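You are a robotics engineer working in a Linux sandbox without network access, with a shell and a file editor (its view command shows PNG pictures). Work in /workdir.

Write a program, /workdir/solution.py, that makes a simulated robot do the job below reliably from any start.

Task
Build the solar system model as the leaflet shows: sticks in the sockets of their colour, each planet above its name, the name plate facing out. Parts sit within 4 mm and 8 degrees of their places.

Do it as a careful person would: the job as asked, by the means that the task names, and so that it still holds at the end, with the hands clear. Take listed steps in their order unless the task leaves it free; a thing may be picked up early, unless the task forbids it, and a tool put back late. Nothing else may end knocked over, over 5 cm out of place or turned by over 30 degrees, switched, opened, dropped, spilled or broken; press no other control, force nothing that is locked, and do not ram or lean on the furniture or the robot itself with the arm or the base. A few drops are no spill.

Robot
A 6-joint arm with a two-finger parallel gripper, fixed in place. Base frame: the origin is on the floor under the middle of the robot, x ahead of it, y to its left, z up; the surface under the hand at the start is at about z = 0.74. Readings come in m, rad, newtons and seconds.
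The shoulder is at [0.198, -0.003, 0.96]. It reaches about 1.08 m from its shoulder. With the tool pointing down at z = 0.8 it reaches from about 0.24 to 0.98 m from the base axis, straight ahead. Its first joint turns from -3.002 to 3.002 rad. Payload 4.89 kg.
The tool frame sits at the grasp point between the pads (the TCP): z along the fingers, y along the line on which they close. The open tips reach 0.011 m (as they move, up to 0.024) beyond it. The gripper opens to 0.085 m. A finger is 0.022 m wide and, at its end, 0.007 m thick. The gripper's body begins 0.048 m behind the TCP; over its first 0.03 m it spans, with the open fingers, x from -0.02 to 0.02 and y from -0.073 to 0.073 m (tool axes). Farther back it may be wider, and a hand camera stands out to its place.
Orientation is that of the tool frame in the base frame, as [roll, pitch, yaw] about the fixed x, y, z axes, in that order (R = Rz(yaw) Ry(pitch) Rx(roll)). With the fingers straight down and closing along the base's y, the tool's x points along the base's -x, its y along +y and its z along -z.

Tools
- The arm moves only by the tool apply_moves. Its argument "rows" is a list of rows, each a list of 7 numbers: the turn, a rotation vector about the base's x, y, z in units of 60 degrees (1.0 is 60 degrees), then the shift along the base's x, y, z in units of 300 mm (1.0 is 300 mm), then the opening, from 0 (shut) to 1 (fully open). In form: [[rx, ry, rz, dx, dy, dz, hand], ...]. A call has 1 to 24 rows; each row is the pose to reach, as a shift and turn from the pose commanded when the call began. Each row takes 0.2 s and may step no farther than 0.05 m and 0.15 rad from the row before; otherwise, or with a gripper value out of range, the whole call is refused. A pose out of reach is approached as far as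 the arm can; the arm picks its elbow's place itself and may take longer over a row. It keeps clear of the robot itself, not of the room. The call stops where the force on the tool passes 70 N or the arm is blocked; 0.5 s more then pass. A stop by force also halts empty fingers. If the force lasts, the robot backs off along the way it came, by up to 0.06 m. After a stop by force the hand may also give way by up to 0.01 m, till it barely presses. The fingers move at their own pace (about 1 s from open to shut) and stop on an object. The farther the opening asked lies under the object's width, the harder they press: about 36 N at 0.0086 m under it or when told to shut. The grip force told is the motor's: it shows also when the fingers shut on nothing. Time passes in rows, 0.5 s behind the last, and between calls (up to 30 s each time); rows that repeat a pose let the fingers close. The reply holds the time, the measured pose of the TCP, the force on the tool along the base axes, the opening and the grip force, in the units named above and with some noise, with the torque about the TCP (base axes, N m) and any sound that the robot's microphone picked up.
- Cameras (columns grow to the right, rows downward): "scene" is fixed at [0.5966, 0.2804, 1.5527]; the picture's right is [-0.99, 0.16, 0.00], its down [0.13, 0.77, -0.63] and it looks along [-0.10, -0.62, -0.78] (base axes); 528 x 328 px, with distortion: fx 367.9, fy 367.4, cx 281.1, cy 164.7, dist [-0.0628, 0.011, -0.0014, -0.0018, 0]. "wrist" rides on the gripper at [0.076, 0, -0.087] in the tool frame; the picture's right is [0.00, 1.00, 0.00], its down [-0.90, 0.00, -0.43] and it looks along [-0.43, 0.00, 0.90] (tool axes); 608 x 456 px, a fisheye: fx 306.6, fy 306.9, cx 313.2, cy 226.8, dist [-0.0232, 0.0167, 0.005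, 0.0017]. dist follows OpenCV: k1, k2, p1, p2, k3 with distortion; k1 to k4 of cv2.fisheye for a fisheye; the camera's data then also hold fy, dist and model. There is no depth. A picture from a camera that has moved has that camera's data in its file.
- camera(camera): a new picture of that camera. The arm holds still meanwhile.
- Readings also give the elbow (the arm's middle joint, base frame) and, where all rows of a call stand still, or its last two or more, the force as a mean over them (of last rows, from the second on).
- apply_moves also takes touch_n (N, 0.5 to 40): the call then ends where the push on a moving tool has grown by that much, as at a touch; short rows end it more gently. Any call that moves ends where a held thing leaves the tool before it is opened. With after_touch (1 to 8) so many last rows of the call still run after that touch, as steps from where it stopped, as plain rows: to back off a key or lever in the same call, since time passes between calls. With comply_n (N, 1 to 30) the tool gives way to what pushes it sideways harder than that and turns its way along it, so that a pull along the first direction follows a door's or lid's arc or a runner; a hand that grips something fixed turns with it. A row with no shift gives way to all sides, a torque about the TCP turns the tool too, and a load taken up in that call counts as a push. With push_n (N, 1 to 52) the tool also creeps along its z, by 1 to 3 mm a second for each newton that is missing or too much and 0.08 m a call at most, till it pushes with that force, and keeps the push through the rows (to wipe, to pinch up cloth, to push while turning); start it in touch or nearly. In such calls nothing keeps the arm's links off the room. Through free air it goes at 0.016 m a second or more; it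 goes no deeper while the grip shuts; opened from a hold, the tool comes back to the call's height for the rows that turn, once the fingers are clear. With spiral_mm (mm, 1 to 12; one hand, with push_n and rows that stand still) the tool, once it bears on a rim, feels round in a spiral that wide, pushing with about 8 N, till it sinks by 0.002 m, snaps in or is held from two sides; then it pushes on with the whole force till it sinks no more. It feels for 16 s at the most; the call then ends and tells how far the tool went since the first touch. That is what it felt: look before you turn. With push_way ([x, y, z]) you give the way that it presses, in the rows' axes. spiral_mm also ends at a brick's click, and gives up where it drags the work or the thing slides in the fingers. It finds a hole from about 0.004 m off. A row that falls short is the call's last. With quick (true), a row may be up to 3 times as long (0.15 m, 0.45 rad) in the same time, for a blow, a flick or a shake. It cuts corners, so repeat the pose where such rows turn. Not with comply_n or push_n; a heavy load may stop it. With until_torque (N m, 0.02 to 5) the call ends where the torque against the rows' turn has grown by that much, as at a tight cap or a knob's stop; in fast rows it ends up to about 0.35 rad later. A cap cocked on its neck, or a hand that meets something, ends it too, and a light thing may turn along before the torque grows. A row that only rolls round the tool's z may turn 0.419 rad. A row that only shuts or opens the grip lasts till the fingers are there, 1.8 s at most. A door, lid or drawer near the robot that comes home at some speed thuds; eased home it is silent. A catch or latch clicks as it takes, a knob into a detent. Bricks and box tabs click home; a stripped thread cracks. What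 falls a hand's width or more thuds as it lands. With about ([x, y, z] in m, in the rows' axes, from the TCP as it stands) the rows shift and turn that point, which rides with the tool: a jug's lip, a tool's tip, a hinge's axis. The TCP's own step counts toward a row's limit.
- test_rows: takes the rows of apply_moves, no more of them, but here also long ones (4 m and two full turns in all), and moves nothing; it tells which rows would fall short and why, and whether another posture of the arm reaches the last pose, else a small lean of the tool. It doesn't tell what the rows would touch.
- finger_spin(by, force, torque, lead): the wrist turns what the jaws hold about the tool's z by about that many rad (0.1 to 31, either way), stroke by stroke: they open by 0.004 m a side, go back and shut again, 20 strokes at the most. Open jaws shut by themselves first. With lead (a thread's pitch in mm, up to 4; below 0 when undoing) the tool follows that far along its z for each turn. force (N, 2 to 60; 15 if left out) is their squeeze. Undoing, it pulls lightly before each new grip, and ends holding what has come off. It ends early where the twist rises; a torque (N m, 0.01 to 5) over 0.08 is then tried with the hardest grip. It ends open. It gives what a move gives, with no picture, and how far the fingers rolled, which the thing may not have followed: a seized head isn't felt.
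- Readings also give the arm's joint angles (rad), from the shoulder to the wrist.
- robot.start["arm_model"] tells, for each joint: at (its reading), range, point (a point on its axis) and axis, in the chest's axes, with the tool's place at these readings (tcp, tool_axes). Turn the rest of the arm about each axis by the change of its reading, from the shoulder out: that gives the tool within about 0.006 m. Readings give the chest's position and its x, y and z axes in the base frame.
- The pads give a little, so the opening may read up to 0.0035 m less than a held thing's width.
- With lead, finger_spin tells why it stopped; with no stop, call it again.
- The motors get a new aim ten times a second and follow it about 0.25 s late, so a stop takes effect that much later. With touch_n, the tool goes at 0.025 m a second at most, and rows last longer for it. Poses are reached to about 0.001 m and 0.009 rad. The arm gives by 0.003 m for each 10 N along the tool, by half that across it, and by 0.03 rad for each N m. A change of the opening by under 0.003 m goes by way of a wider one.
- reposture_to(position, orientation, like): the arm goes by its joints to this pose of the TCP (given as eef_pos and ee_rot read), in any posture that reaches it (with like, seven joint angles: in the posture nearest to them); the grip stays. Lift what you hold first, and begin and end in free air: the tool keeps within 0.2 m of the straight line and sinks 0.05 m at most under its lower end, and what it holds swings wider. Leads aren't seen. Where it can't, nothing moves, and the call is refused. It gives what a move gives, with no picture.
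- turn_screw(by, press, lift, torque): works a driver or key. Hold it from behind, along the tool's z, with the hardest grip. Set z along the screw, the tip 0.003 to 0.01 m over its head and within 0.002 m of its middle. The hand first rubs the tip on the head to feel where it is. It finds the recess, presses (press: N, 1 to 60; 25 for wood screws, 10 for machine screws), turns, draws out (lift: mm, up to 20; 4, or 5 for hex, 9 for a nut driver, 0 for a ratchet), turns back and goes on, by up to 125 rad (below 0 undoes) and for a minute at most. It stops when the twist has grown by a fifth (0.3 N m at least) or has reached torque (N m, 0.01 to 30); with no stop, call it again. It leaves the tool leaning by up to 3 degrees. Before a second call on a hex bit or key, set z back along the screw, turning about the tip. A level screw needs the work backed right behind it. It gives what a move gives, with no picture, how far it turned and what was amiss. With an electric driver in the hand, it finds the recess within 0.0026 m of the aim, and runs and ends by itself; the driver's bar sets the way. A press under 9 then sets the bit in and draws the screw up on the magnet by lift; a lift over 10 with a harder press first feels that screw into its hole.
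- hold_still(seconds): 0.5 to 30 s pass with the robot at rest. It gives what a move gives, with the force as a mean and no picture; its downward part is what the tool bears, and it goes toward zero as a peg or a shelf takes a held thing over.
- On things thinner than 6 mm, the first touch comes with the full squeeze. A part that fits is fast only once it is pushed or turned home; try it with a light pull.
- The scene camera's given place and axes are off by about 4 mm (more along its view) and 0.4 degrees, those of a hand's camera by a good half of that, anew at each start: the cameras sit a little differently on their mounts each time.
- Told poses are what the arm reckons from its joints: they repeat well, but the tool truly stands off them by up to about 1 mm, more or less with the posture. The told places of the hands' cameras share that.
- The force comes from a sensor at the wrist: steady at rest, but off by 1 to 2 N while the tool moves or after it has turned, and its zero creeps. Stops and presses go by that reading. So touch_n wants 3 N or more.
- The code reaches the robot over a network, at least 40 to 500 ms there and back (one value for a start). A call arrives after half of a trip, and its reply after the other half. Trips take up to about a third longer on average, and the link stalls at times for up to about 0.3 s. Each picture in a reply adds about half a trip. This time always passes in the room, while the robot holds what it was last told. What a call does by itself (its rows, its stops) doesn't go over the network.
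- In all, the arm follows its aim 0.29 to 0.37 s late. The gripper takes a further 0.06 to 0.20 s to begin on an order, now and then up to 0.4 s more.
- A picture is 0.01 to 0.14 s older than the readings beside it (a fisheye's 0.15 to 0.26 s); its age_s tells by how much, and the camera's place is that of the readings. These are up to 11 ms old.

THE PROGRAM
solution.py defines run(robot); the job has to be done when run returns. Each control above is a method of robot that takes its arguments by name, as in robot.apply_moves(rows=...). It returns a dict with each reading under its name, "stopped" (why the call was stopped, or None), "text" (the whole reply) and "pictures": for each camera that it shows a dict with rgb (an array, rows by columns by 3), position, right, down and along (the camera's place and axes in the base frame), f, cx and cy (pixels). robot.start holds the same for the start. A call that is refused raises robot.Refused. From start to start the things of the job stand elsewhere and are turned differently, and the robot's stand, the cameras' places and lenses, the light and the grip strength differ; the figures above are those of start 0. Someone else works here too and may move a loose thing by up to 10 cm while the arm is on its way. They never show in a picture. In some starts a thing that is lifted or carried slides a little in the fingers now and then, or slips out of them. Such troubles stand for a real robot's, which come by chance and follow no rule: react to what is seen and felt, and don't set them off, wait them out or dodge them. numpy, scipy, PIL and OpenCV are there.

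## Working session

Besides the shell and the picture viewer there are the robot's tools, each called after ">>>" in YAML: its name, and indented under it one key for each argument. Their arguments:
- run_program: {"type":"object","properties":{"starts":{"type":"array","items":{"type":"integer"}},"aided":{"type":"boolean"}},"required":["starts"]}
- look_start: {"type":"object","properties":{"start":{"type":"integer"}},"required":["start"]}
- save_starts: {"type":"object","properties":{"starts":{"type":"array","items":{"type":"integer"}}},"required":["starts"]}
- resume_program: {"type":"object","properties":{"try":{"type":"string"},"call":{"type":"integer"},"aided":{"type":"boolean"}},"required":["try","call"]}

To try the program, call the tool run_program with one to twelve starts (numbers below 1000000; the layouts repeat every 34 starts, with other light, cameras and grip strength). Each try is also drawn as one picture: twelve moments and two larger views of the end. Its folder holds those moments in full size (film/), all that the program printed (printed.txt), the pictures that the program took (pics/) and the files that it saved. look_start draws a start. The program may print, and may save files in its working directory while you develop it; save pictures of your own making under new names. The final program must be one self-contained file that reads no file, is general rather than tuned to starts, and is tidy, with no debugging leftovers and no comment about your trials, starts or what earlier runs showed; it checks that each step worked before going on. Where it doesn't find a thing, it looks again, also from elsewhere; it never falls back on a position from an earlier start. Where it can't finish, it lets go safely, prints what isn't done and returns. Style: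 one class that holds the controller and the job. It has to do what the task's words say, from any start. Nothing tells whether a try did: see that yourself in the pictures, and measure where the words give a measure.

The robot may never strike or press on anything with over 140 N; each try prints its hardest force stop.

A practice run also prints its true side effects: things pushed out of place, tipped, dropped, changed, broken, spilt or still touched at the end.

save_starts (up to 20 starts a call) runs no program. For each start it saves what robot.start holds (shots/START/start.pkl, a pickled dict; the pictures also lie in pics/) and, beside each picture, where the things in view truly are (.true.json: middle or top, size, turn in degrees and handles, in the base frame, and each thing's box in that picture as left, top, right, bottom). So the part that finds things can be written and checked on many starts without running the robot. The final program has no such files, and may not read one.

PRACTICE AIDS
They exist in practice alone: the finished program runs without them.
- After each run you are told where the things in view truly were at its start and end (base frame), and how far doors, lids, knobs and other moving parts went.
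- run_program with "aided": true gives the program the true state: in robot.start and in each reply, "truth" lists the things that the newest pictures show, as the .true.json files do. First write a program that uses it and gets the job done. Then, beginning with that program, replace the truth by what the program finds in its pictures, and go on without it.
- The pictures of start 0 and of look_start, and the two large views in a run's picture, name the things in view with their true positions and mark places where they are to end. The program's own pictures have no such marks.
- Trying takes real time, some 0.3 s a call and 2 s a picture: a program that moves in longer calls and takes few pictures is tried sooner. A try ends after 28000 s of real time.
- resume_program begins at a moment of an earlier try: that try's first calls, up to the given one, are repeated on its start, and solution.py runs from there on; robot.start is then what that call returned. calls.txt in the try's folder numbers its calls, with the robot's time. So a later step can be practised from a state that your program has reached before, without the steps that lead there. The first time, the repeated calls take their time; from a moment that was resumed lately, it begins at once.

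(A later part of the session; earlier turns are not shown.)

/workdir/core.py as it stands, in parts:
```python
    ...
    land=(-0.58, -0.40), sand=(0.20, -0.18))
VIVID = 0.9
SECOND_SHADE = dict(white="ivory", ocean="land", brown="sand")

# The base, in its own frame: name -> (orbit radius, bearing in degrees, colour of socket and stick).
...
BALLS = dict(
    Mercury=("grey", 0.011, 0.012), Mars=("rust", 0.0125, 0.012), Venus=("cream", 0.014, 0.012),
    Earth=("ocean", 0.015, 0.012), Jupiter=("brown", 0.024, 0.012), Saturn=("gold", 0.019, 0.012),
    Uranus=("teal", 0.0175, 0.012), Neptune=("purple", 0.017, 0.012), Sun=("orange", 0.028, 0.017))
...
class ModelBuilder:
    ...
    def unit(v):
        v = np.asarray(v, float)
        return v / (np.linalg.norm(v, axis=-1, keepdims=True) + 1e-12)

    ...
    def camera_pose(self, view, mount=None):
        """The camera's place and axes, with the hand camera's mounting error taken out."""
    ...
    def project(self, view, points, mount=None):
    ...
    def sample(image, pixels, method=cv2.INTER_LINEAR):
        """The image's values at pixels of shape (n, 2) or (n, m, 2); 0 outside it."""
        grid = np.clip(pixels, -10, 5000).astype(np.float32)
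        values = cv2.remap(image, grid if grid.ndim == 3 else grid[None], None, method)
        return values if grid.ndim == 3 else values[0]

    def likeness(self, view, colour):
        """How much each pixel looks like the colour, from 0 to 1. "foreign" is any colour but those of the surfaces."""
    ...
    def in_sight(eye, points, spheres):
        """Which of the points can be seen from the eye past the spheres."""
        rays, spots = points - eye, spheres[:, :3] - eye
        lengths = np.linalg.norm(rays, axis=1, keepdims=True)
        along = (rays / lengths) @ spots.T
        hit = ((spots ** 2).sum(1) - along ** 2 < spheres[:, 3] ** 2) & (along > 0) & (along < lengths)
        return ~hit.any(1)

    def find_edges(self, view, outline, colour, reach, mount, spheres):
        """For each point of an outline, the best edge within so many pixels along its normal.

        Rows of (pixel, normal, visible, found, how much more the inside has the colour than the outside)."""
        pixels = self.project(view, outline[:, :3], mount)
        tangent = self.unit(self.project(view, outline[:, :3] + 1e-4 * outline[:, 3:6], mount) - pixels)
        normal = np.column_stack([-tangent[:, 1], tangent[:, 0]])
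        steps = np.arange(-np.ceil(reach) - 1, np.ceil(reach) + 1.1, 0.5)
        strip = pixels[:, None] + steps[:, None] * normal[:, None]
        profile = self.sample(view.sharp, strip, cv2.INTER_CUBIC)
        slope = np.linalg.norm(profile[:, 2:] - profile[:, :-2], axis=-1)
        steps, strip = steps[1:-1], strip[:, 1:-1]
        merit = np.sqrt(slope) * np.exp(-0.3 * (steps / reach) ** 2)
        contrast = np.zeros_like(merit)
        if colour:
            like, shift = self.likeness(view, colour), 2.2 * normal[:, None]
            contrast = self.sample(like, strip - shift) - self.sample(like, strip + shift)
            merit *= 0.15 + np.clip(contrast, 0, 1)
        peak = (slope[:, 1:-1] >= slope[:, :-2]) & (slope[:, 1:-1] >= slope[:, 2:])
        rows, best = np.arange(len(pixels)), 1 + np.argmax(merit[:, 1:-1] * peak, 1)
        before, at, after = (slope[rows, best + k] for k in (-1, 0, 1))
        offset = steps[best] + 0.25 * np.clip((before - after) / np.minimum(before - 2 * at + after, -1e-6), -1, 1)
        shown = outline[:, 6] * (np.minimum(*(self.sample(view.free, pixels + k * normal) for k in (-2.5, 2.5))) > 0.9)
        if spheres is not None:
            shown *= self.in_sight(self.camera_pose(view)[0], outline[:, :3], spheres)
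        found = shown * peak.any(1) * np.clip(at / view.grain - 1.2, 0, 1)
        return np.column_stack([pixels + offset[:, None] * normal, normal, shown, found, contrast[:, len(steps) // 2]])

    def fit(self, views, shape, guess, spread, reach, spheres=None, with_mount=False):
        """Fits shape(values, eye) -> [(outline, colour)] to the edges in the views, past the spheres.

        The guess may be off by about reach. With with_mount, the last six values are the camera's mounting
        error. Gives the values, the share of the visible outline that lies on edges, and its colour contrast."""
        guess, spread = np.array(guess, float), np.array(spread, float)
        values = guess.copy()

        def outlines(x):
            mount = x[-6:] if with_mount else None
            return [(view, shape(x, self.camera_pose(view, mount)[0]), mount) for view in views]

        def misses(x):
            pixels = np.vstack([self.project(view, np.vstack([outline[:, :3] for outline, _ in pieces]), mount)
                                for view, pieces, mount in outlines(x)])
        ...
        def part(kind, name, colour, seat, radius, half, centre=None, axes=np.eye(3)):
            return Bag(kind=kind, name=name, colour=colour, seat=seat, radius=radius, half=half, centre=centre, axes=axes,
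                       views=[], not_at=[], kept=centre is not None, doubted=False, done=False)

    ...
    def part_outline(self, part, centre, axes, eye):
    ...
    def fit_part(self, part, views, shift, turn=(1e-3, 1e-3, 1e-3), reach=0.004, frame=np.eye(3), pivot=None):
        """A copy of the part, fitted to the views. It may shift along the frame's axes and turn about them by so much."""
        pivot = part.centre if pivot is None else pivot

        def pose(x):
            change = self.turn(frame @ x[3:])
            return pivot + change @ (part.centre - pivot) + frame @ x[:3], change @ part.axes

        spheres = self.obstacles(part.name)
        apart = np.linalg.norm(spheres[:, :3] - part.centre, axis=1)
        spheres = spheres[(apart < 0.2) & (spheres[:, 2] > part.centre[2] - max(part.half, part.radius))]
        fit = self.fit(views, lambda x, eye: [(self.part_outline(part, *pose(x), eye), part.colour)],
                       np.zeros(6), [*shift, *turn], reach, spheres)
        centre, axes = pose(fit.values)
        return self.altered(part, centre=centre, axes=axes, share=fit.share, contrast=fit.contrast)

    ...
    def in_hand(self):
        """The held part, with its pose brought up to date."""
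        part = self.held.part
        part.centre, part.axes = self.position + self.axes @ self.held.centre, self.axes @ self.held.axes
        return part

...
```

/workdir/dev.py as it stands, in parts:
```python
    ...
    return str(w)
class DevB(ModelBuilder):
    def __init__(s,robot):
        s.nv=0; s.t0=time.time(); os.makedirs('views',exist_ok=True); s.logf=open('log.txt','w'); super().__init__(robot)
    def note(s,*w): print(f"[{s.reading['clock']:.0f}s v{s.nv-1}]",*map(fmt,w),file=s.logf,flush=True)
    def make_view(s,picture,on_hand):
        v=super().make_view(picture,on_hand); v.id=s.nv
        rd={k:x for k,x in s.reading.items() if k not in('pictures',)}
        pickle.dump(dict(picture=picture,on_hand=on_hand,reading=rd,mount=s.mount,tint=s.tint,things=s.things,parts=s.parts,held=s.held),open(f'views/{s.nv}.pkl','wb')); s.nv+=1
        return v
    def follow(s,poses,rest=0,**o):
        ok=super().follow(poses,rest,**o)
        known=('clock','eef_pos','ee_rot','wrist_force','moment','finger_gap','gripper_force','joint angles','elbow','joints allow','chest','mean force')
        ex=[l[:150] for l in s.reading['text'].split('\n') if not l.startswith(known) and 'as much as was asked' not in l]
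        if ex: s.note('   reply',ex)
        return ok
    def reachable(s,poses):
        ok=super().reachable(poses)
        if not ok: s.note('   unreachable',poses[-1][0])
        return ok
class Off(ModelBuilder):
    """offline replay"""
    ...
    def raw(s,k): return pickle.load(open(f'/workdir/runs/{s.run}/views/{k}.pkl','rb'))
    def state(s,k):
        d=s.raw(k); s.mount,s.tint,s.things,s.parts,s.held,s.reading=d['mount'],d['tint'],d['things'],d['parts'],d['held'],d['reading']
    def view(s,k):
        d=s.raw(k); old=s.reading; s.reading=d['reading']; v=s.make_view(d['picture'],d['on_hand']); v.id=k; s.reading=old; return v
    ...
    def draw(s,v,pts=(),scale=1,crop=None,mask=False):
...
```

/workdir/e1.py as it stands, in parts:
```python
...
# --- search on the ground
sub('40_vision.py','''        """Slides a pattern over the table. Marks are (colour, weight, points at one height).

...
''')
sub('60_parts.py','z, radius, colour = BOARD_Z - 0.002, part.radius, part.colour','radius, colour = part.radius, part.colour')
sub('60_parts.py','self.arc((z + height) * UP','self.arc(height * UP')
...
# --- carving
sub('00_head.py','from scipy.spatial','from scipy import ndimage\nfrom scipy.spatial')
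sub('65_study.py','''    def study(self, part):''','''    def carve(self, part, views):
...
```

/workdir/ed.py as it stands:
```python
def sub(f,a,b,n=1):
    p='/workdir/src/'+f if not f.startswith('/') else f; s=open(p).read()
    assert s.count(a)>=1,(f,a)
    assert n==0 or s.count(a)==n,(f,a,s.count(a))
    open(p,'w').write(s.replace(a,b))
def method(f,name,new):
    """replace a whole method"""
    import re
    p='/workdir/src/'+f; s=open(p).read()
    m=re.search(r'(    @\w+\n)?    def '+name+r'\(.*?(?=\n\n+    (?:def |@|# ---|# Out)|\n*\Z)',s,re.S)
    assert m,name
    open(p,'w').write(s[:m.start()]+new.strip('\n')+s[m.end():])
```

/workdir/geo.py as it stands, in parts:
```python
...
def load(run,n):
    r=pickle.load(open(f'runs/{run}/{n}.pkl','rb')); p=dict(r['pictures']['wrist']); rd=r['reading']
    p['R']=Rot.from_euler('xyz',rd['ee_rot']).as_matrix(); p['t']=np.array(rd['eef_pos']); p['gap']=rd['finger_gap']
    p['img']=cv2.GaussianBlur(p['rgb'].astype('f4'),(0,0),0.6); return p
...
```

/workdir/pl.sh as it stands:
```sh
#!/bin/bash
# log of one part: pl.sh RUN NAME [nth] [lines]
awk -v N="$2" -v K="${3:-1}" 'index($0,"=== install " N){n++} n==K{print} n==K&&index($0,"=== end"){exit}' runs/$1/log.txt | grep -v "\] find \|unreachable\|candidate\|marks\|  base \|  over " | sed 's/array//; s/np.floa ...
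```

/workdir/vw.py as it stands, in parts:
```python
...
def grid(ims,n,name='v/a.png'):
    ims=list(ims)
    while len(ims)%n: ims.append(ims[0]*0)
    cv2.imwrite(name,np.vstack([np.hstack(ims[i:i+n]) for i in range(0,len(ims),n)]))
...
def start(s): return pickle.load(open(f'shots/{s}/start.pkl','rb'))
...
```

```bash
cd /workdir && ./pl.sh 023_start117 "white stick" 1 60; ./pl.sh 023_start117 "Sun" 1 60
```

```text
[1035s v137] === install white stick of Sun
[1040s v137] grip white stick of Sun [ 0.8095 -0.1493 0.869 ] (([0., 0., 0.]), (-1.0471975511965976)) room 0.0400 gap 0.0240 direct True [ 0. 0. -1.]
[1040s v138] hover [ 0.81 -0.1497 0.8126] [ 0.0005 -0.0004 0. ] [ 0.0046 -0.0004 1. ] 0.9348 0.5829
[1044s v138] at grip [-0.0006 0. 0.0002] [0.0, 0.8, -0.4]
[1045s v138] shut 0.0118 [-0.3, 1.0, -0.3]
[1051s v138] reply ['heard: thud', 'stopped in row 16: the held thing left the tool; the commanded pose is now the measured one']
[1051s v138] lost white stick of Sun [ 0.6287 -0.2799 0.9978]
[1118s v151] shape white stick of Sun 5 [ 0.6688 -0.2205 0.7634] [ 0.8761 0.4821 -0.0022] 0.76 0.65 | [ 0.6688 -0.2205 0.7634] [ 0.8761 0.4821 -0.0023] 0.77 0.65 | [ 0.6688 -0
[1118s v151] clear away ring
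[1125s v151] grip ring [ 0.628 -0.2113 0.8673] (([0., 0., 0.]), (-1.431443908426782)) room 0.0070 gap 0.0714 direct True [ 0.0127 -0. -0.9999]
[1125s v152] hover [ 0.6282 -0.2114 0.854 ] [ 0.0002 -0.0001 0. ] [-0.002 0.0138 0.9999] 0.9062 0.8132
[1129s v152] at grip [0.0002 0.0001 0.0001] [0.6, 0.7, 1.4]
[1131s v152] shut 0.0585 [0.4, 0.7, 1.4]
[1140s v152] set down ring False [0.8101 0.1178 0.7569] (([0.0125, 0.0022, 0. ]), (-1.396263401595464)) 0.0400 [-0.0012 0. 1. ]
[1144s v152] down [0. 0.0001 0.0042] [0.3, 0.2, -0.3] True
[1169s v157] shape white stick of Sun 5 [ 0.669 -0.2203 0.7635] [-0.8757 -0.4828 0.0015] 0.80 0.62 | [ 0.6689 -0.2203 0.7635] [-0.8759 -0.4824 0.0019] 0.80 0.62 | [ 0.669 -0.2
[1181s v157] grip white stick of Sun [ 0.7217 -0.1912 0.7812] (([-0.2527, 0.4586, 0. ]), (-2.6379336151540222)) room 0.0052 gap 0.0180 direct True [ 0.8666 -0. -0.499 ]
[1181s v158] hover [ 0.6686 -0.2207 0.7635] [-0.0003 -0.0004 0. ] [-0.8763 -0.4817 -0.0011] 0.9464 0.6508
[1185s v158] at grip [ 0.0004 -0.0002 0.0002] [0.0, 0.6, 0.1]
[1187s v158] shut 0.0118 [-0.2, 0.5, 0.4]
[1198s v158] seat white stick of Sun [ 0.6118 -0.3004 0.8835] (([-0.2709, 1.011 , 0. ]), (0.2617993877991495)) room 0.0121
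[1198s v159] held [-0.0027 0.0003 0. ] [-0.0001 -0.0207 -0. ] 0.8158 0.5303
[1206s v159] touch [ 0.0004 -0.0001 -0.0015] [-1.1, 1.0, 0.9]
[1211s v160] check white stick of Sun [ 0.0003 -0.0006 0. ] [ 0.0028 -0.0033 1. ] 0.8085 0.5564
[1211s v160] === end white stick of Sun True real 1025
[1268s v168] === install Sun
[1274s v169] refit Sun 1 [ 0.2951 -0.6381 0.7656] [0. 0. 1.] False 0.8542 0.5655
[1276s v170] refit Sun 2 [ 0.2953 -0.6382 0.7658] [0. 0. 1.] False 0.8646 0.3829
[1280s v171] refit Sun 3 [ 0.2954 -0.6382 0.766 ] [0. 0. 1.] False 0.8125 0.2833
[1285s v172] refit Sun 4 [ 0.2955 -0.6379 0.7662] [0. 0. 1.] False 0.7292 0.2600
[1295s v173] refit Sun 5 [ 0.2954 -0.638 0.7661] [0. 0. 1.] False 0.7250 0.2883
[1301s v173] grip Sun [ 0.2954 -0.638 0.7741] (([0., 0., 0.]), (-2.356194490192345)) room 0.0156 gap 0.0680 direct True [ 0. 0. -1.]
[1301s v174] hover [ 0.2955 -0.6379 0.7661] [ 0.0001 0.0001 -0. ] [0. 0. 1.] 0.9167 0.4255
[1306s v174] at grip [ 0.0003 0.0002 -0.0002] [0.3, 0.3, 0.7]
[1308s v174] shut 0.0548 [-0.1, -0.1, 0.3]
[1316s v174] seat Sun [ 0.5946 -0.306 0.9063] (([0., 0., 0.]), (-2.356194490192345)) room 0.0215
[1316s v175] held [-0.0003 0.0003 0.0111] [-0. -0. -0.] 0.8684 0.2856
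[1316s v175] support [ 0.0022 0.0022 -0.0001] [0.0305 0.0268 0.9992] 0.9348 0.6443
[1322s v175] touch [ 0.0002 -0.0004 0.0153] [-1.2, -1.1, 1.4]
[1324s v175] push [ 0.0001 -0.0008 0.015 ] [-0.8, 0.3, 7.1]
[1328s v175] touch [0.0012 0.0007 0.0151] [-0.1, -1.0, 0.6]
[1330s v175] push [0.0009 0.0009 0.0148] [0.8, -0.5, 6.9]
[1333s v175] touch [-0.001 -0.0019 0.0152] [-1.3, -0.1, 2.1]
[1335s v175] push [-0.0013 -0.0024 0.0149] [0.1, -0.3, 7.1]
[1339s v175] touch [ 0.0019 -0.0018 0.0151] [0.1, 0.3, 0.9]
[1341s v175] push [ 0.0016 -0.0018 0.0149] [0.5, -1.0, 7.3]
[1344s v175] touch [-0.0014 0.0007 0.0153] [-0.5, 0.8, 1.0]
[1346s v175] push [-0.0014 0.0007 0.0151] [0.1, -0.3, 7.2]
[1350s v175] touch [0.0034 0.0025 0.0153] [0.5, -0.6, 1.6]
[1352s v175] push [0.0034 0.0024 0.015 ] [1.3, -0.3, 7.3]
[1358s v175] touch [-0.002 -0.0034 -0.0007] [-0.4, 1.1, 0.2]
[1362s v176] check Sun [-0.0034 -0.0033 0.0002] [0. 0. 1.] 0.8958 0.4369
[1366s v177] check Sun [-0.0029 -0.003 -0. ] [0. 0. 1.] 0.8333 0.2122
[1371s v178] check Sun [-0.0035 -0.0036 0.0002] [0. 0. 1.] 0.7708 0.4330
[1379s v179] check Sun [-0.0034 -0.0031 -0.0004] [0. 0. 1.] 0.9583 0.3476
[1503s v211] === end Sun False real 1255
```

```bash
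cd /workdir && ./pl.sh 023_start117 "blue stick of Neptune" 1 50; ./pl.sh 023_start117 "blue stick of Uranus" 1 50; ./pl.sh 023_start110 "Jupiter" 1 90 | grep -v refit
```

```text
[236s v31] === install blue stick of Neptune
[241s v31] grip blue stick of Neptune [ 0.7579 -0.0489 0.849 ] (([0., 0., 0.]), (1.5707963267948966)) room 0.0400 gap 0.0200 direct True [ 0. 0. -1.]
[241s v32] hover [ 0.7586 -0.0498 0.8025] [ 0.0007 -0.0008 -0. ] [-0.0033 -0.0014 1. ] 1.0000 0.4497
[245s v32] at grip [ 0.0004 -0.0003 0.0001] [-0.3, -0.1, 0.3]
[247s v32] shut 0.0081 [0.0, 0.0, 0.4]
[254s v32] seat blue stick of Neptune [ 0.7042 -0.3461 0.8594] (([-0.0014, 0. , 0. ]), (1.5707963267948966)) room 0.0400
[254s v33] held [-0.0025 0.0005 0.0065] [-0.0045 -0.0403 0.0001] 0.7654 0.4213
[260s v33] touch [0.0002 0. 0.013 ] [-0.6, -0.4, 0.4]
[263s v33] push [ 0.0005 -0.0001 0.013 ] [-2.0, 0.7, 8.2]
[267s v34] check blue stick of Neptune [-0.0002 -0.0014 -0. ] [ 0.0017 -0.0206 0.9998] 0.3088 0.0674
[276s v35] check blue stick of Neptune [ 0.0005 -0.0006 -0. ] [ 0.0067 -0.009 0.9999] 0.3636 -0.0208
[284s v36] check blue stick of Neptune [0.0014 0.0002 0. ] [0.0208 0.0068 0.9998] 0.2663 0.0106
[288s v37] check blue stick of Neptune [ 0.0006 0.0004 -0. ] [0.0085 0.005 1. ] 0.1787 0.0784
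[351s v50] shape blue stick of Neptune 5 [ 0.6856 -0.3024 0.7734] [ 0.3576 -0.9102 0.209 ] 0.75 0.52 | [ 0.6856 -0.3024 0.7733] [ 0.3574 -0.9101 0.2097] 0.76 0.53 | [ 0.6855 -
[357s v50] grip blue stick of Neptune [ 0.6856 -0.3024 0.7817] (([0., 0., 0.]), (-1.1959606573438601)) room 0.0104 gap 0.0200 direct False [ 0.2089 0. -0.9779]
[357s v51] hover [ 0.6854 -0.3025 0.7733] [-0.0002 -0.0001 0. ] [ 0.3633 -0.9079 0.2093] 0.9286 0.5483
[361s v51] at grip [0.0003 0.0006 0.0003] [-1.0, 0.4, 2.1]
[363s v51] shut 0.0078 [0.2, -0.7, -0.1]
[372s v51] set down blue stick of Neptune False [0.8108 0.1167 0.753 ] (([0.1822, 0.1052, 0. ]), (-1.0471975511965976)) 0.0329 [ 1. -0. 0.0011]
[376s v51] down [ 0.0001 -0.0004 0.0142] [-0.2, 0.0, 0.1] True
[404s v56] shape blue stick of Neptune 5 [0.8095 0.1189 0.758 ] [ 0.502 -0.8635 0.0482] 0.50 0.10 | [0.8095 0.119 0.758 ] [ 0.5024 -0.8632 0.0495] 0.50 0.10 | [0.8106 0.117 0.
[409s v56] grip blue stick of Neptune [0.7886 0.1551 0.7679] (([-0.4533, -0.2621, 0. ]), (-1.0464632078083593)) room 0.0400 gap 0.0200 direct True [ 0.8662 -0. -0.4997]
[409s v57] hover [0.8109 0.1165 0.7434] [ 0.0003 -0.0005 -0. ] [-0.5012 0.8653 0.0041] 1.0000 0.5529
[416s v57] at grip [-0.0006 -0.0001 -0.002 ] [0.2, -0.4, 1.9]
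[417s v57] shut 0.0081 [-1.7, 0.1, 2.5]
[427s v57] seat blue stick of Neptune [ 0.693 -0.3656 0.8574] (([ 0.9059, -0.523 , 0. ]), (-2.0943951023931957)) room 0.0112
[427s v58] held [-0.0009 0.0001 0.0005] [-0.0014 0.0009 -0.0025] 0.9167 0.5049
[435s v58] touch [ 0.0001 -0.0002 0.0002] [0.1, -1.0, 1.0]
[440s v59] check blue stick of Neptune [-0.0001 -0.0005 -0. ] [-0.0028 -0.0063 1. ] 0.7500 0.5334
[440s v59] === end blue stick of Neptune True real 365
[440s v59] === install blue stick of Uranus
[445s v59] grip blue stick of Uranus [ 0.755 -0.1232 0.849 ] (([0., 0., 0.]), (-2.879793265790644)) room 0.0199 gap 0.0200 direct True [ 0. 0. -1.]
[445s v60] hover [ 0.7561 -0.1235 0.8025] [ 0.0011 -0.0003 -0. ] [ 0.0021 -0.0029 1. ] 0.8409 0.4231
[449s v60] at grip [ 0. -0.0002 0.0001] [0.5, 1.0, -0.4]
[450s v60] shut 0.0081 [0.0, 1.2, -0.9]
[456s v60] reply ['heard: thud', 'stopped in row 21: the held thing left the tool; the commanded pose is now the measured one']
[456s v60] lost blue stick of Uranus [ 0.4975 -0.3523 0.9626]
[460s v61] check blue stick of Uranus [ 0.0011 -0.0003 -0. ] [ 0.0183 -0.0049 0.9998] 0.4257 0.0065
[468s v62] check blue stick of Uranus [0.0006 0.0002 0. ] [0.0118 0.0024 0.9999] 0.3731 -0.0374
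[470s v63] check blue stick of Uranus [-0.0008 0.0006 -0. ] [-0.0095 0.0052 0.9999] 0.4081 -0.0227
[535s v76] shape blue stick of Uranus 5 [ 0.5395 -0.3485 0.762 ] [-0.5543 -0.8323 0. ] 0.78 0.36 | [ 0.5395 -0.3485 0.762 ] [-0.5537 -0.8327 -0.0002] 0.77 0.36 | [ 0.5395 -0.3
[541s v76] grip blue stick of Uranus [ 0.5102 -0.3926 0.779 ] (([ 0.8723, -0.5794, 0. ]), (-2.157154631120177)) room 0.0063 gap 0.0200 direct True [-0.5008 -0. -0.8655]
[541s v77] hover [ 0.5398 -0.3488 0.7621] [ 0.0003 -0.0003 0. ] [-0.553 -0.8332 -0.0031] 0.9286 0.4691
[547s v77] ground [-0.0004 0.0005 0.0012] [-0.5, 0.9, 0.9]
[548s v77] at grip [-0.0004 0.0003 0.0012] [0.1, 0.3, 0.8]
[549s v77] shut 0.0081 [-0.7, 0.6, 0.6]
[556s v77] seat blue stick of Uranus [ 0.5063 -0.3363 0.8656] (([-0.4564, 0.2635, 0. ]), (-2.09439472199102)) room 0.0400
[556s v78] held [-0.0001 0.0007 0.0016] [-0.005 -0.0193 0.0027] 0.9318 0.4839
[563s v78] touch [ 0.0004 -0.0006 0.0173] [-1.1, -0.2, -0.2]
[565s v78] push [ 0.0003 -0.0005 0.0173] [-1.1, -0.7, 7.2]
[568s v78] touch [0.0011 0.0015 0.0176] [0.0, -0.5, 1.2]
[570s v78] push [0.0013 0.0014 0.0175] [-1.4, 0.0, 9.3]
[576s v78] touch [-0.0004 -0.0014 -0.0024] [-0.1, -1.3, 0.4]
[580s v79] check blue stick of Uranus [ 0.0003 0.0004 -0. ] [0.0053 0.006 1. ] 0.8864 0.4592
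[580s v79] === end blue stick of Uranus True real 468
[829s v83] === install Jupiter
[843s v85] grip Jupiter [ 0.303 -0.5769 0.7793] (([0., 0., 0.]), (-3.403392041388943)) room 0.0133 gap 0.0600 direct True [ 0. 0. -1.]
[843s v86] hover [ 0.3005 -0.5736 0.7698] [-0.0025 0.0033 0. ] [0. 0. 1.] 0.4972 0.4725
[896s v96] grip Jupiter [ 0.3089 -0.5751 0.7788] (([0., 0., 0.]), (0.0)) room 0.0126 gap 0.0600 direct True [ 0. 0. -1.]
[896s v97] hover [ 0.3118 -0.575 0.7693] [0.0029 0.0001 0. ] [0. 0. 1.] 0.4317 0.4561
[901s v97] at grip [-0.0006 0.0004 -0.0004] [0.9, -0.2, 0.1]
[904s v97] shut 0.0468 [0.5, -0.2, 0.1]
[908s v97] reply ['stopped in row 8: the held thing left the tool; the commanded pose is now the measured one']
[908s v97] lost Jupiter [ 0.3278 -0.5698 0.9276]
[966s v107] grip Jupiter [ 0.3098 -0.5753 0.7781] (([0., 0., 0.]), (0.0)) room 0.0134 gap 0.0600 direct True [ 0. 0. -1.]
[966s v108] hover [ 0.3124 -0.5755 0.7686] [ 0.0026 -0.0002 -0. ] [0. 0. 1.] 0.4548 0.4851
[971s v108] at grip [-0.0003 -0. -0.0004] [0.0, 0.2, -0.2]
[974s v108] shut 0.0460 [0.3, 0.8, 3.0]
[980s v108] seat Jupiter [ 0.5818 -0.4894 0.8698] (([0., 0., 0.]), (1.1102230246251565e-16)) room 0.0197
[980s v109] held [ 0.0004 -0.0003 0.0011] [-0. -0. 0.] 0.4848 0.2232
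[980s v109] support [-0.0005 -0.0001 -0. ] [-0.0093 -0.0129 0.9999] 0.6905 0.5221
[987s v109] touch [ 0. -0. 0.0072] [-0.5, 0.0, 0.0]
[990s v109] push [ 0.0008 -0.0002 0.0068] [-0.2, -0.1, 7.5]
[996s v110] check Jupiter [-0.0007 -0.0009 -0. ] [0. 0. 1.] 0.2809 -0.0007
[1000s v111] check Jupiter [ 0.0028 -0.0014 0.0001] [0. 0. 1.] 0.2929 -0.0180
[1006s v112] check Jupiter [ 0.0003 0.0019 -0.0001] [0. 0. 1.] 0.2035 0.0181
[1012s v113] check Jupiter [-0.0021 -0.0004 0.0002] [0. 0. 1.] 0.3366 0.0072
[1064s v123] grip Jupiter [ 0.442 -0.5184 0.7731] (([0., 0., 0.]), (0.736599010754448)) room 0.0101 gap 0.0600 direct False [ 0.766 -0. -0.6428]
[1064s v124] hover [ 0.4406 -0.5195 0.7636] [-0.0014 -0.0011 0. ] [-0.5638 -0.5113 0.6487] 0.5208 0.4824
[1069s v124] at grip [-0.0002 0. -0.0002] [-0.3, 0.1, 0.0]
[1072s v124] shut 0.0460 [-0.1, 0.0, -0.1]
[1083s v124] set down Jupiter False [ 0.1316 -0.6754 0.7703] (([0.8594, 0.1515, 0. ]), (-1.396263401595464)) 0.0344 [ 0.0077 -0. 1. ]
[1084s v124] down [ 0.0005 -0.0003 0.0128] [0.2, -0.6, 0.8] False
[1106s v126] grip Jupiter [ 0.1271 -0.6569 0.7731] (([0., 0., 0.]), (-4.54263429250472)) room 0.0250 gap 0.0600 direct False [ 0.7431 -0. -0.6691]
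[1106s v127] hover [ 0.1272 -0.6564 0.7635] [ 0.0002 0.0005 -0. ] [ 0.1262 -0.7364 0.6647] 0.6458 0.4668
[1111s v127] at grip [-0.0005 -0. -0.0001] [-0.7, -0.1, 0.5]
[1113s v127] shut 0.0460 [0.1, -0.3, 0.4]
[1120s v127] set down Jupiter False [ 0.1234 -0.6658 0.7701] (([-0.2865, -0.7872, 0. ]), (-3.490658503988659)) 0.0329 [-0.0059 -0. 1. ]
[1124s v127] down [ 0.0001 -0.0005 -0.0007] [0.3, -0.1, 0.4] False
[1140s v129] grip Jupiter [ 0.1311 -0.6687 0.7727] (([0., 0., 0.]), (-3.6651914291880923)) room 0.0277 gap 0.0600 direct True [ 0. 0. -1.]
[1140s v130] hover [ 0.1306 -0.6687 0.7632] [-0.0006 0. -0. ] [0. 0. 1.] 0.5417 0.4202
[1145s v130] at grip [-0.0003 0.0003 0.0003] [0.0, -0.1, 0.2]
[1148s v130] shut 0.0473 [-0.2, 0.2, 0.0]
[1158s v130] seat Jupiter [ 0.5807 -0.4896 0.8697] (([0., 0., 0.]), (-3.6651914291880923)) room 0.0197
[1158s v131] held [-0.0005 -0.0001 -0.0001] [-0. 0. -0.] 0.6667 0.7102
[1158s v131] support [0. 0.0001 0. ] [-0.0077 -0.0085 0.9999] 0.6667 0.5912
[1166s v131] touch [-0. -0.0001 -0.0011] [0.0, 0.3, 1.0]
[1171s v132] check Jupiter [ 0.0018 -0.0015 -0.0002] [0. 0. 1.] 0.6042 0.6024
[1171s v132] === end Jupiter True real 946
```

```bash
cd /workdir && grep -h "calibrate\|find rack\|find tray\|find table" runs/023_start107/log.txt | head -6 | cut -c1-150; ./pl.sh 023_start107 "Jupiter" 1 40 | grep -v refit; for r in 107 110 117 58; do grep -h -A30 "lost" runs/023_start$r/log.txt | grep "lost\|refit .* 1 \|shape" | cut -c1-100; done; ls runs/023_start107
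```

```text
[6s v2] find table [ 0.6458  0.1487  1.573  -0.    ] 0.9089 0.5554
[26s v7] find table [ 0.6458  0.1501  4.7147 -0.    ] 1.0627 0.6010
[26s v7] find rack [0.4483 0.4257 4.7335 0.0002] 1.0251 0.6667
[26s v7] find tray [ 0.4457 -0.1433  4.7136  0.0002] 1.0174 0.4928
[58s v13] calibrate [ 0.4074  0.1725  4.7065  0.0004 -0.0041  0.001   0.0034  0.     -0.0016  0.001 ] 0.9321 [-0.0802 -0.1014]
[775s v90] find rack [0.4505 0.4288 4.7331 0.0001] 0.9020 0.8723
[710s v79] === install Jupiter
[724s v81] grip Jupiter [ 0.3456 -0.3705 0.7722] (([0., 0., 0.]), (-1.0471975511965976)) room 0.0365 gap 0.0600 direct True [ 0. 0. -1.]
[724s v82] hover [ 0.3456 -0.3703 0.7627] [ 0.0001 0.0002 -0. ] [0. 0. 1.] 0.7083 0.5825
[729s v82] at grip [0.0003 0.0005 0.0002] [-0.4, -0.1, 0.1]
[732s v82] shut 0.0471 [-0.3, -0.1, 0.4]
[737s v82] reply ['heard: thud', 'stopped in row 14: the held thing left the tool; the commanded pose is now the measured one']
[737s v82] lost Jupiter [ 0.3825 -0.2412 0.9278]
[793s v92] grip Jupiter [ 0.3581 -0.325 0.7722] (([0., 0., 0.]), (1.0471975511965976)) room 0.0277 gap 0.0600 direct True [ 0. 0. -1.]
[793s v93] hover [ 0.3586 -0.3249 0.7627] [ 0.0005 0.0001 -0. ] [0. 0. 1.] 0.6667 0.5630
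[798s v93] at grip [-0.0002 0.0007 0.0001] [0.0, 0.0, 0.1]
[800s v93] shut 0.0471 [0.2, 0.2, 0.1]
[806s v93] reply ['heard: thud', 'stopped in row 11: the held thing left the tool; the commanded pose is now the measured one']
[806s v93] lost Jupiter [ 0.3768 -0.2594 0.9277]
[807s v93] reply ['heard: thud, thud']
[1077s v145] === end Jupiter False real 894
[737s v82] lost Jupiter [ 0.3825 -0.2412  0.9278]
[785s v91]   refit Jupiter 1 [ 0.3583 -0.3242  0.7607] [0. 0. 1.] True 0.7292 0.5433
[806s v93] lost Jupiter [ 0.3768 -0.2594  0.9277]
[1105s v148] lost Neptune [ 0.4296 -0.266   0.9346]
[1152s v157]   refit Neptune 1 [ 0.3742 -0.3119  0.7547] [ 0.7377  0.1902 -0.6478] True 0.9583 0.761
[1194s v160]   refit Neptune 1 [0.475  0.5053 0.7801] [0.9534 0.0928 0.287 ] False 1.0000 0.7605
[908s v97] lost Jupiter [ 0.3278 -0.5698  0.9276]
[958s v106]   refit Jupiter 1 [ 0.3099 -0.5755  0.7665] [0. 0. 1.] True 0.7292 0.7071
[1197s v135] lost Neptune [ 0.4334 -0.4518  0.9397]
[1242s v144]   refit Neptune 1 [ 0.4073 -0.3256  0.7559] [0.3358 0.8916 0.3039] False 0.8750 0.7377
[1291s v147]   refit Neptune 1 [ 0.6983 -0.2896  0.7805] [0.7058 0.6597 0.2581] False 0.9583 0.7582
[1332s v150]   refit Neptune 1 [0.791  0.0318 0.7537] [0. 0. 1.] True 1.0000 0.8064
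[1591s v179] lost name plate [ 0.6811 -0.1578  0.8192]
[1667s v191]   shape name plate 5 [ 0.6811 -0.1579  0.7657] [ 0.0026 -0.0062  1.    ] 0.88 0.59 | [ 
[456s v60] lost blue stick of Uranus [ 0.4975 -0.3523  0.9626]
[535s v76]   shape blue stick of Uranus 5 [ 0.5395 -0.3485  0.762 ] [-0.5543 -0.8323  0.    ] 0.78 0
[1051s v138] lost white stick of Sun [ 0.6287 -0.2799  0.9978]
[1118s v151]   shape white stick of Sun 5 [ 0.6688 -0.2205  0.7634] [ 0.8761  0.4821 -0.0022] 0.76 0
[1544s v217] lost name plate [ 0.7049 -0.0225  0.8192]
[1607s v229]   shape name plate 5 [ 0.7047 -0.0239  0.7646] [-0.0069  0.0136  0.9999] 0.74 0.54 | [ 
[1619s v230] lost name plate [ 0.7048 -0.0244  0.8185]
[1680s v242]   shape name plate 5 [ 0.7047 -0.0232  0.7645] [ 0.004  -0.0033  1.    ] 0.71 0.49 | [ 
[1696s v243] lost name plate [ 0.5666 -0.1684  0.8761]
[1763s v256]   shape name plate 5 [ 0.629  -0.0991  0.7633] [-0.1625 -0.1351  0.9774] 0.78 0.56 | [ 
calls.txt
film
film.png
log.txt
pics
printed.txt
solution.py
views
```

```bash
cd /workdir && cat t18.py; grep -h "refit Jupiter" runs/023_start110/log.txt | head -8 | cut -c1-140; cat > t22.py <<'E'
from dev import *
import vw
o=Off('023_start110'); ims=[]
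for k in (84,85,86,97,108,109):
    o.state(k); v=o.view(k); p=[p for p in o.parts if p.name=='Jupiter'][0]
    if o.held: p=o.in_hand()
    f=o.fit_part(p,[v],(0.003,0.003,0.0002),(1e-3,)*3,0.006)
    g=o.fit_part(p,[v],(0.001,0.001,0.0002),(1e-3,)*3,0.002)
    print(k,p.centre,f.centre-p.centre,f.share,f.contrast,g.centre-p.centre,g.share,g.contrast)
    eye=o.camera_pose(v)[0]
    ims.append(o.draw(v,[o.part_outline(p,p.centre,p.axes,eye)],2.5,(p.centre,400),mask=True))
vw.grid(ims,3)
E
python3 t22.py; cat vw.py
```

```text
from dev import *
import vw,sys
run=sys.argv[1]; ks=list(map(int,sys.argv[2].split(','))); o=Off(run); ims=[]
c=np.array(eval(sys.argv[3])) if len(sys.argv)>3 else None
for k in ks:
    o.state(k); v=o.view(k); ims.append(o.draw(v,[],2,(c,400)) if c is not None else o.draw(v))
vw.grid(ims,3 if c is not None else 2)
[834s v84]   refit Jupiter 1 [ 0.3025 -0.5769  0.7651] [0. 0. 1.] True 0.8542 0.6065
[837s v85]   refit Jupiter 2 [ 0.303  -0.5769  0.7698] [0. 0. 1.] True 0.6261 0.4493
[888s v95]   refit Jupiter 1 [ 0.309  -0.5753  0.7664] [0. 0. 1.] True 0.7292 0.6967
[891s v96]   refit Jupiter 2 [ 0.3089 -0.5751  0.7693] [0. 0. 1.] True 0.5218 0.4984
[958s v106]   refit Jupiter 1 [ 0.3099 -0.5755  0.7665] [0. 0. 1.] True 0.7292 0.7071
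[961s v107]   refit Jupiter 2 [ 0.3098 -0.5753  0.7686] [0. 0. 1.] True 0.5794 0.4892
[1053s v122]   refit Jupiter 1 [ 0.442  -0.5184  0.7642] [-0.5549 -0.4888  0.6732] False 0.8542 0.5184
[1059s v123]   refit Jupiter 2 [ 0.442  -0.5184  0.7636] [-0.5638 -0.5113  0.6487] True 0.7500 0.4368
84 [ 0.309  -0.574   0.7715] [-0.0036 -0.0023 -0.    ] 0.5255690217018127 0.4154991620841126 [-0.0025 -0.001   0.0001] 0.5 0.302736094687134
85 [ 0.3025 -0.5769  0.7651] [-0.0028 -0.0026  0.    ] 0.4571257730325063 0.2577580890307824 [-0.0019 -0.0011  0.0001] 0.3741964673002561 0.27167539360622567
86 [ 0.303  -0.5769  0.7698] [-0.0025  0.0033  0.    ] 0.4971723407506943 0.4725153763623287 [ 0.0018  0.0011 -0.    ] 0.5625 0.439401409899195
97 [ 0.3089 -0.5751  0.7693] [0.0029 0.0001 0.    ] 0.431700957318147 0.45614093681797385 [-0.0003 -0.0005 -0.    ] 0.7239507089058558 0.1584781976416707
108 [ 0.3098 -0.5753  0.7686] [ 0.0026 -0.0002 -0.    ] 0.4548151915272077 0.4851362474243312 [ 0.0017 -0.0001  0.    ] 0.3396883507569631 0.4523649461140546
109 [ 0.5823 -0.4894  0.918 ] [-0.003 -0.001  0.   ] 0.5483870967741935 0.537674363582365 [-0.0027 -0.0008 -0.    ] 0.40342663564989645 0.5289141699191062
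import pickle,cv2,numpy as np
def L(run,n): return pickle.load(open(f'runs/{run}/{n}.pkl','rb'))['pictures']['wrist']
def crop(p,w,h,s,c=None):
    im=p['rgb'][...,::-1]; c=c or (313,227)
    x0=int(np.clip(c[0]-w//2,0,608-w)); y0=int(np.clip(c[1]-h//2,0,456-h))
    return cv2.resize(im[y0:y0+h,x0:x0+w][::-1,::-1].copy(),None,fx=s,fy=s,interpolation=cv2.INTER_CUBIC)
def grid(ims,n,name='v/a.png'):
    ims=list(ims)
    while len(ims)%n: ims.append(ims[0]*0)
    cv2.imwrite(name,np.vstack([np.hstack(ims[i:i+n]) for i in range(0,len(ims),n)]))
def proj(p,P):
    P=np.asarray(P,float); M=np.array([p['right'],p['down'],p['along']]); q=(P-p['position'])@M.T
    k=p['dist']; r=np.hypot(q[...,0],q[...,1])+1e-12
    if p['model']=='fisheye':
        t=np.arctan2(r,q[...,2]); s=t*(1+k[0]*t**2+k[1]*t**4+k[2]*t**6+k[3]*t**8)/r
        x,y=q[...,0]*s,q[...,1]*s
    else:
        a,b=q[...,0]/q[...,2],q[...,1]/q[...,2]; r2=a*a+b*b; s=1+k[0]*r2+k[1]*r2**2+k[4]*r2**3
        x=a*s+2*k[2]*a*b+k[3]*(r2+2*a*a); y=b*s+k[2]*(r2+2*b*b)+2*k[3]*a*b
    return np.stack([p['f']*x+p['cx'],p['fy']*y+p['cy']],-1)
def start(s): return pickle.load(open(f'shots/{s}/start.pkl','rb'))
def rz(a): c,s=np.cos(a),np.sin(a); return np.array([[c,-s,0],[s,c,0],[0,0,1.]])
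def ortho(p,c,yaw,z,w,h,res,gridmm=0):
    x,y=np.meshgrid(np.arange(-w/2,w/2,res),np.arange(h/2,-h/2,-res)); R=rz(yaw)
    P=np.array([c[0],c[1],z])+x[...,None]*R[:,0]+y[...,None]*R[:,1]
    uv=proj(p,P).astype('f4'); im=cv2.remap(p['rgb'][...,::-1].copy(),uv[...,0],uv[...,1],cv2.INTER_CUBIC)
    if gridmm:
        for k in np.arange(-1,1,gridmm):
            i=int(round((k+w/2)/res)); j=int(round((h/2-k)/res)); col=(0,0,255) if abs(k)<1e-6 else (0,255,255)
            if 0<=i<im.shape[1]: im[::5,i]=col
            if 0<=j<im.shape[0]: im[j,::5]=col
    return im
```

View /workdir/v/a.png

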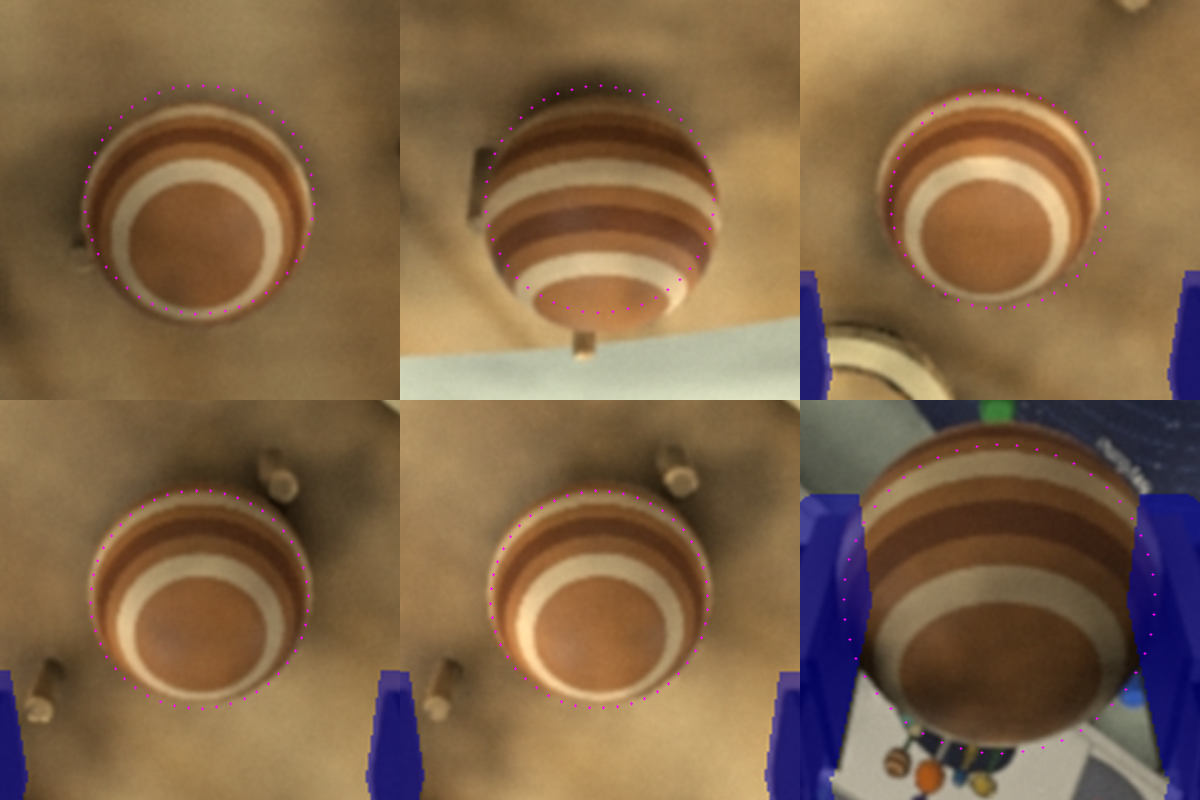

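```bash
cd /workdir && cp core.py core_023.py && cat > e2.py <<'E'
from ed import *
sub('40_vision.py','''    def find_edges(self, view, outline, colour, reach, mount, spheres):''','''    def trace(self, view, outline, spheres, mount=None):
        """An outline's pixels, their outward normals, and which of them the view shows past the spheres."""
        pixels = self.project(view, outline[:, :3], mount)
        tangent = self.unit(self.project(view, outline[:, :3] + 1e-4 * outline[:, 3:6], mount) - pixels)
        normal = np.column_stack([-tangent[:, 1], tangent[:, 0]])
        shown = outline[:, 6] * (np.minimum(*(self.sample(view.free, pixels + k * normal) for k in (-2.5, 2.5))) > 0.9)
        return pixels, normal, shown if spheres is None else shown * self.in_sight(self.camera_pose(view)[0], outline[:, :3], spheres)

    def edge_shares(self, view, outline, colour, shifts, spheres):
        """For each of the shifts, the number of an outline's points that it lays on an edge of the colour."""
        _, normal, shown = self.trace(view, outline, spheres)
        pixels, normal = self.project(view, outline[:, None, :3] + shifts), normal[:, None]
        slope = np.linalg.norm(self.sample(view.sharp, pixels + normal) - self.sample(view.sharp, pixels - normal), axis=2)
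        like = self.likeness(view, colour)
        contrast = self.sample(like, pixels - 3 * normal) - self.sample(like, pixels + 3 * normal)
        return shown @ (slope / (slope + EDGE * view.grain) + CONTRAST * contrast)

    def find_edges(self, view, outline, colour, reach, mount, spheres):''')
sub('40_vision.py','''        pixels = self.project(view, outline[:, :3], mount)
        tangent = self.unit(self.project(view, outline[:, :3] + 1e-4 * outline[:, 3:6], mount) - pixels)
        normal = np.column_stack([-tangent[:, 1], tangent[:, 0]])
        steps =''','''        pixels, normal, shown = self.trace(view, outline, spheres, mount)
        steps =''')
sub('40_vision.py','''        shown = outline[:, 6] * (np.minimum(*(self.sample(view.free, pixels + k * normal) for k in (-2.5, 2.5))) > 0.9)
        if spheres is not None:
            shown *= self.in_sight(self.camera_pose(view)[0], outline[:, :3], spheres)
        found''','''        found''')
sub('40_vision.py','spheres=None, with_mount=False):','spheres=None, with_mount=False, start=0.0):')
sub('40_vision.py','values = guess.copy()','values = guess + start')
sub('60_parts.py','''        fit = self.fit(views, lambda x, eye: [(self.part_outline(part, *pose(x), eye), part.colour)],
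                       np.zeros(6), [*shift, *turn], reach, spheres)
''','''        start = np.zeros(6)
        if part.kind == "ball" and SNAP:
            grid = np.array(list(product(*(np.arange(-count, count + 1) / 1000 for count in np.round(1500 * np.array(shift))))))
            outlines = [self.part_outline(part, part.centre, part.axes, self.camera_pose(view)[0]) for view in views]
            hits = sum(self.edge_shares(view, outline, part.colour, grid @ frame.T, spheres) for view, outline in zip(views, outlines))
            start[:3], reach = grid[np.argmax(hits - PRIOR * ((grid / shift) ** 2).sum(1))], REACH
        fit = self.fit(views, lambda x, eye: [(self.part_outline(part, *pose(x), eye), part.colour)],
                       np.zeros(6), [*shift, *turn], reach, spheres, start=start)
''')
sub('00_head.py','VIVID = 0.9\n','VIVID = 0.9\nSNAP, EDGE, CONTRAST, PRIOR, REACH = True, 6, 0.3, 0.5, 0.0007\n')
E
python3 e2.py && ./mk.sh && cat > t23.py <<'E'
# collects ball hover / held cases
from dev import *
import glob,re,pickle
cases=[]
for run in sorted(os.listdir('runs')):
    if run[:3]<'017' or not os.path.exists(f'runs/{run}/log.txt'): continue
    cur=None
    for l in open(f'runs/{run}/log.txt'):
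        m=re.match(r'\[\d+s v(-?\d+)\] (.*)',l)
        if not m: continue
        k,w=int(m.group(1)),m.group(2)
        if w.startswith('grip '): cur=w.split()[1]
        if cur in BALLS and w.startswith('  hover'): cases.append((run,k,cur,'hover'))
        if cur in BALLS and w.startswith('  held'): cases.append((run,k,cur,'held'))
print(len(cases)); out=[]
for run,k,name,kind in cases:
    o=Off(run); o.state(k); d=o.raw(k)
    for p in d['parts']:
        p.views=[Bag(**{**vars(v),'maps':{}}) for v in p.views] if p.name==name else []
    out.append((run,k,name,kind))
pickle.dump(out,open('cases.pkl','wb'))
E
time python3 t23.py; nproc; free -g | head -2; du -sh runs; df -h . | tail -1
```

```text
302
2
               total        used        free      shared  buff/cache   available
Mem:               3           0           0           0           3           3
60G	runs
/dev/vda        252G   62G   20G  76% /
real	0m19.524s
user	0m1.832s
sys	0m3.767s
```

```bash
cd /workdir && du -sm runs/* | sort -k2 | awk '{printf "%s:%s ",substr($2,6),$1}'; echo; ls -la runs/023_start110/views | sort -k5 -n | tail -3; du -sm runs/023_start110/*
```

```text
002_start1:1 004_start0:15 005_start24:25 006_start0:50 007_start0:15 008_start0:5 009_start14:21 009_start2:23 010_start0:3806 011_start0:231 012_start10:21 012_start11:22 012_start19:20 012_start24:20 012_start26:21 012_start28:21 012_start4:21 012_start6:21 012_start8:22 012_start9:22 013_start10:41 013_start24:45 013_start26:36 013_start28:36 013_start4:40 013_start6:35 013_start9:37 014_start24:934 014_start4:242 015_start4:6 016_start4:6 017_start15:222 017_start4:175 018_start1:15553 018_start3:768 019_start41:1932 019_start46:8452 020_start47:5940 020_start50:10 021_start12:13793 021_start50:1288 022_start44:1032 022_start58:1332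 023_start107:1588 023_start110:1005 023_start117:1399 023_start58:856 
-rw-r--r-- 1 agent agent 49362475 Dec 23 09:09 171.pkl
-rw-r--r-- 1 agent agent 49362477 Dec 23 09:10 179.pkl
-rw-r--r-- 1 agent agent 49362481 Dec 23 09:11 192.pkl
1	runs/023_start110/calls.txt
4	runs/023_start110/film
2	runs/023_start110/film.png
1	runs/023_start110/log.txt
72	runs/023_start110/pics
1	runs/023_start110/printed.txt
1	runs/023_start110/solution.py
929	runs/023_start110/views
```

```bash
cd /workdir && python3 - <<'E'
from ed import *
sub('/workdir/dev.py',"things=s.things,parts=s.parts,held=s.held),open","things=s.things,**light(s.parts,s.held)),open")
sub('/workdir/dev.py',"class DevB(","""def light(parts,held):
    new={id(p):Bag(**{**vars(p),'views':[getattr(v,'id',v) for v in getattr(p,'views',[])]}) for p in parts}
    return dict(parts=list(new.values()),held=held and Bag(**{**vars(held),'part':new.get(id(held.part),held.part)}))
class DevB(""")
sub('/workdir/dev.py',"    def view(s,k):","    def part(s,name):\n        p=[p for p in s.parts if p.name==name][0]; p.views=[s.view(v) if isinstance(v,int) else v for v in p.views]; return p\n    def view(s,k):")
E
cat > slim.py <<'E'
from dev import *
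import glob
for f in glob.glob('runs/*/views/*.pkl'):
    if os.path.getsize(f)>1.5e6:
        d=pickle.load(open(f,'rb')); d.update(light(d['parts'],d['held'])); pickle.dump(d,open(f,'wb'))
E
time python3 slim.py; du -sh runs
```

```text
6.3G	runs
real	3m1.199s
user	0m3.589s
sys	0m24.235s
```

```bash
cd /workdir && cat > t24.py <<'E'
from dev import *
import core,sys
cases=pickle.load(open('cases.pkl','rb'))
res={}
confs=[(False,6,.3,.5,.0007),(True,6,.3,.5,.0007),(True,3,.3,.5,.0007),(True,6,0.1,.5,.0007),(True,6,.6,.5,.0007),(True,12,.3,.5,0.0007),(True,6,.3,.5,.002)]
for run,k,name,kind in cases:
    if kind!='hover': continue
    o=Off(run); o.state(k); o.quiet=True; v=o.view(k); p=[p for p in o.parts if p.name==name][0]
    for c in confs:
        core.SNAP,core.EDGE,core.CONTRAST,core.PRIOR,core.REACH=c
        t=time.time(); f=o.fit_part(p,[v],(0.003,0.003,0.0002),(1e-3,)*3,0.006)
        res.setdefault(c,[]).append((f.share,np.linalg.norm(f.centre-p.centre)*1000,time.time()-t,run,k,name))
for c,r in res.items():
    a=np.array([x[:3] for x in r]); print(c,'share',np.percentile(a[:,0],[2,10,25,50]).round(2),'shift',np.percentile(a[:,1],[50,75,90,98]).round(1),a[:,2].mean().round(3))
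a,b=res[confs[0]],res[confs[1]]
for x,y in zip(a,b):
    if abs(x[0]-y[0])>0.12 or y[1]>1.8 or x[1]>1.8: print(x[3:],'%.2f %.1f -> %.2f %.1f'%(x[0],x[1],y[0],y[1]))
E
python3 t24.py
```

```text
(False, 6, 0.3, 0.5, 0.0007) share [0.44 0.64 0.76 0.85] shift [0.3 0.5 1.  2.9] 0.014
(True, 6, 0.3, 0.5, 0.0007) share [0.53 0.66 0.77 0.85] shift [0.3 0.5 0.9 2.8] 0.01
(True, 3, 0.3, 0.5, 0.0007) share [0.53 0.66 0.77 0.85] shift [0.3 0.5 0.9 2.6] 0.01
(True, 6, 0.1, 0.5, 0.0007) share [0.52 0.66 0.77 0.85] shift [0.3 0.5 0.9 2.6] 0.01
(True, 6, 0.6, 0.5, 0.0007) share [0.53 0.66 0.77 0.85] shift [0.3 0.5 0.9 2.7] 0.01
(True, 12, 0.3, 0.5, 0.0007) share [0.53 0.66 0.77 0.85] shift [0.3 0.5 0.9 2.6] 0.01
(True, 6, 0.3, 0.5, 0.002) share [0.49 0.67 0.76 0.86] shift [0.3 0.5 0.9 2.8] 0.01
('018_start1', 106, 'Mercury') 0.24 4.1 -> 0.29 4.1
('018_start3', 83, 'Jupiter') 0.69 2.8 -> 0.65 2.8
('018_start3', 86, 'Jupiter') 0.67 1.9 -> 0.79 2.1
('018_start3', 96, 'Jupiter') 0.71 2.9 -> 0.73 2.8
('018_start3', 104, 'Jupiter') 0.75 2.5 -> 0.73 2.6
('020_start47', 164, 'Jupiter') 0.79 2.3 -> 0.77 2.3
('020_start47', 243, 'Mercury') 0.85 1.8 -> 0.85 1.8
('020_start47', 267, 'Mercury') 0.96 2.3 -> 0.96 2.3
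('021_start12', 139, 'Jupiter') 0.44 1.2 -> 0.57 1.0
('021_start50', 102, 'Saturn') 0.32 2.2 -> 0.36 5.5
('021_start50', 208, 'Sun') 0.79 2.1 -> 0.79 2.0
('023_start110', 86, 'Jupiter') 0.50 4.2 -> 0.56 2.7
('023_start110', 97, 'Jupiter') 0.43 2.9 -> 0.49 2.4
('023_start110', 108, 'Jupiter') 0.45 2.6 -> 0.54 2.4
('023_start110', 124, 'Jupiter') 0.52 1.8 -> 0.65 0.6
('023_start117', 122, 'Jupiter') 0.46 3.1 -> 0.44 3.2
('023_start58', 92, 'Saturn') 0.38 5.5 -> 0.98 0.3
```

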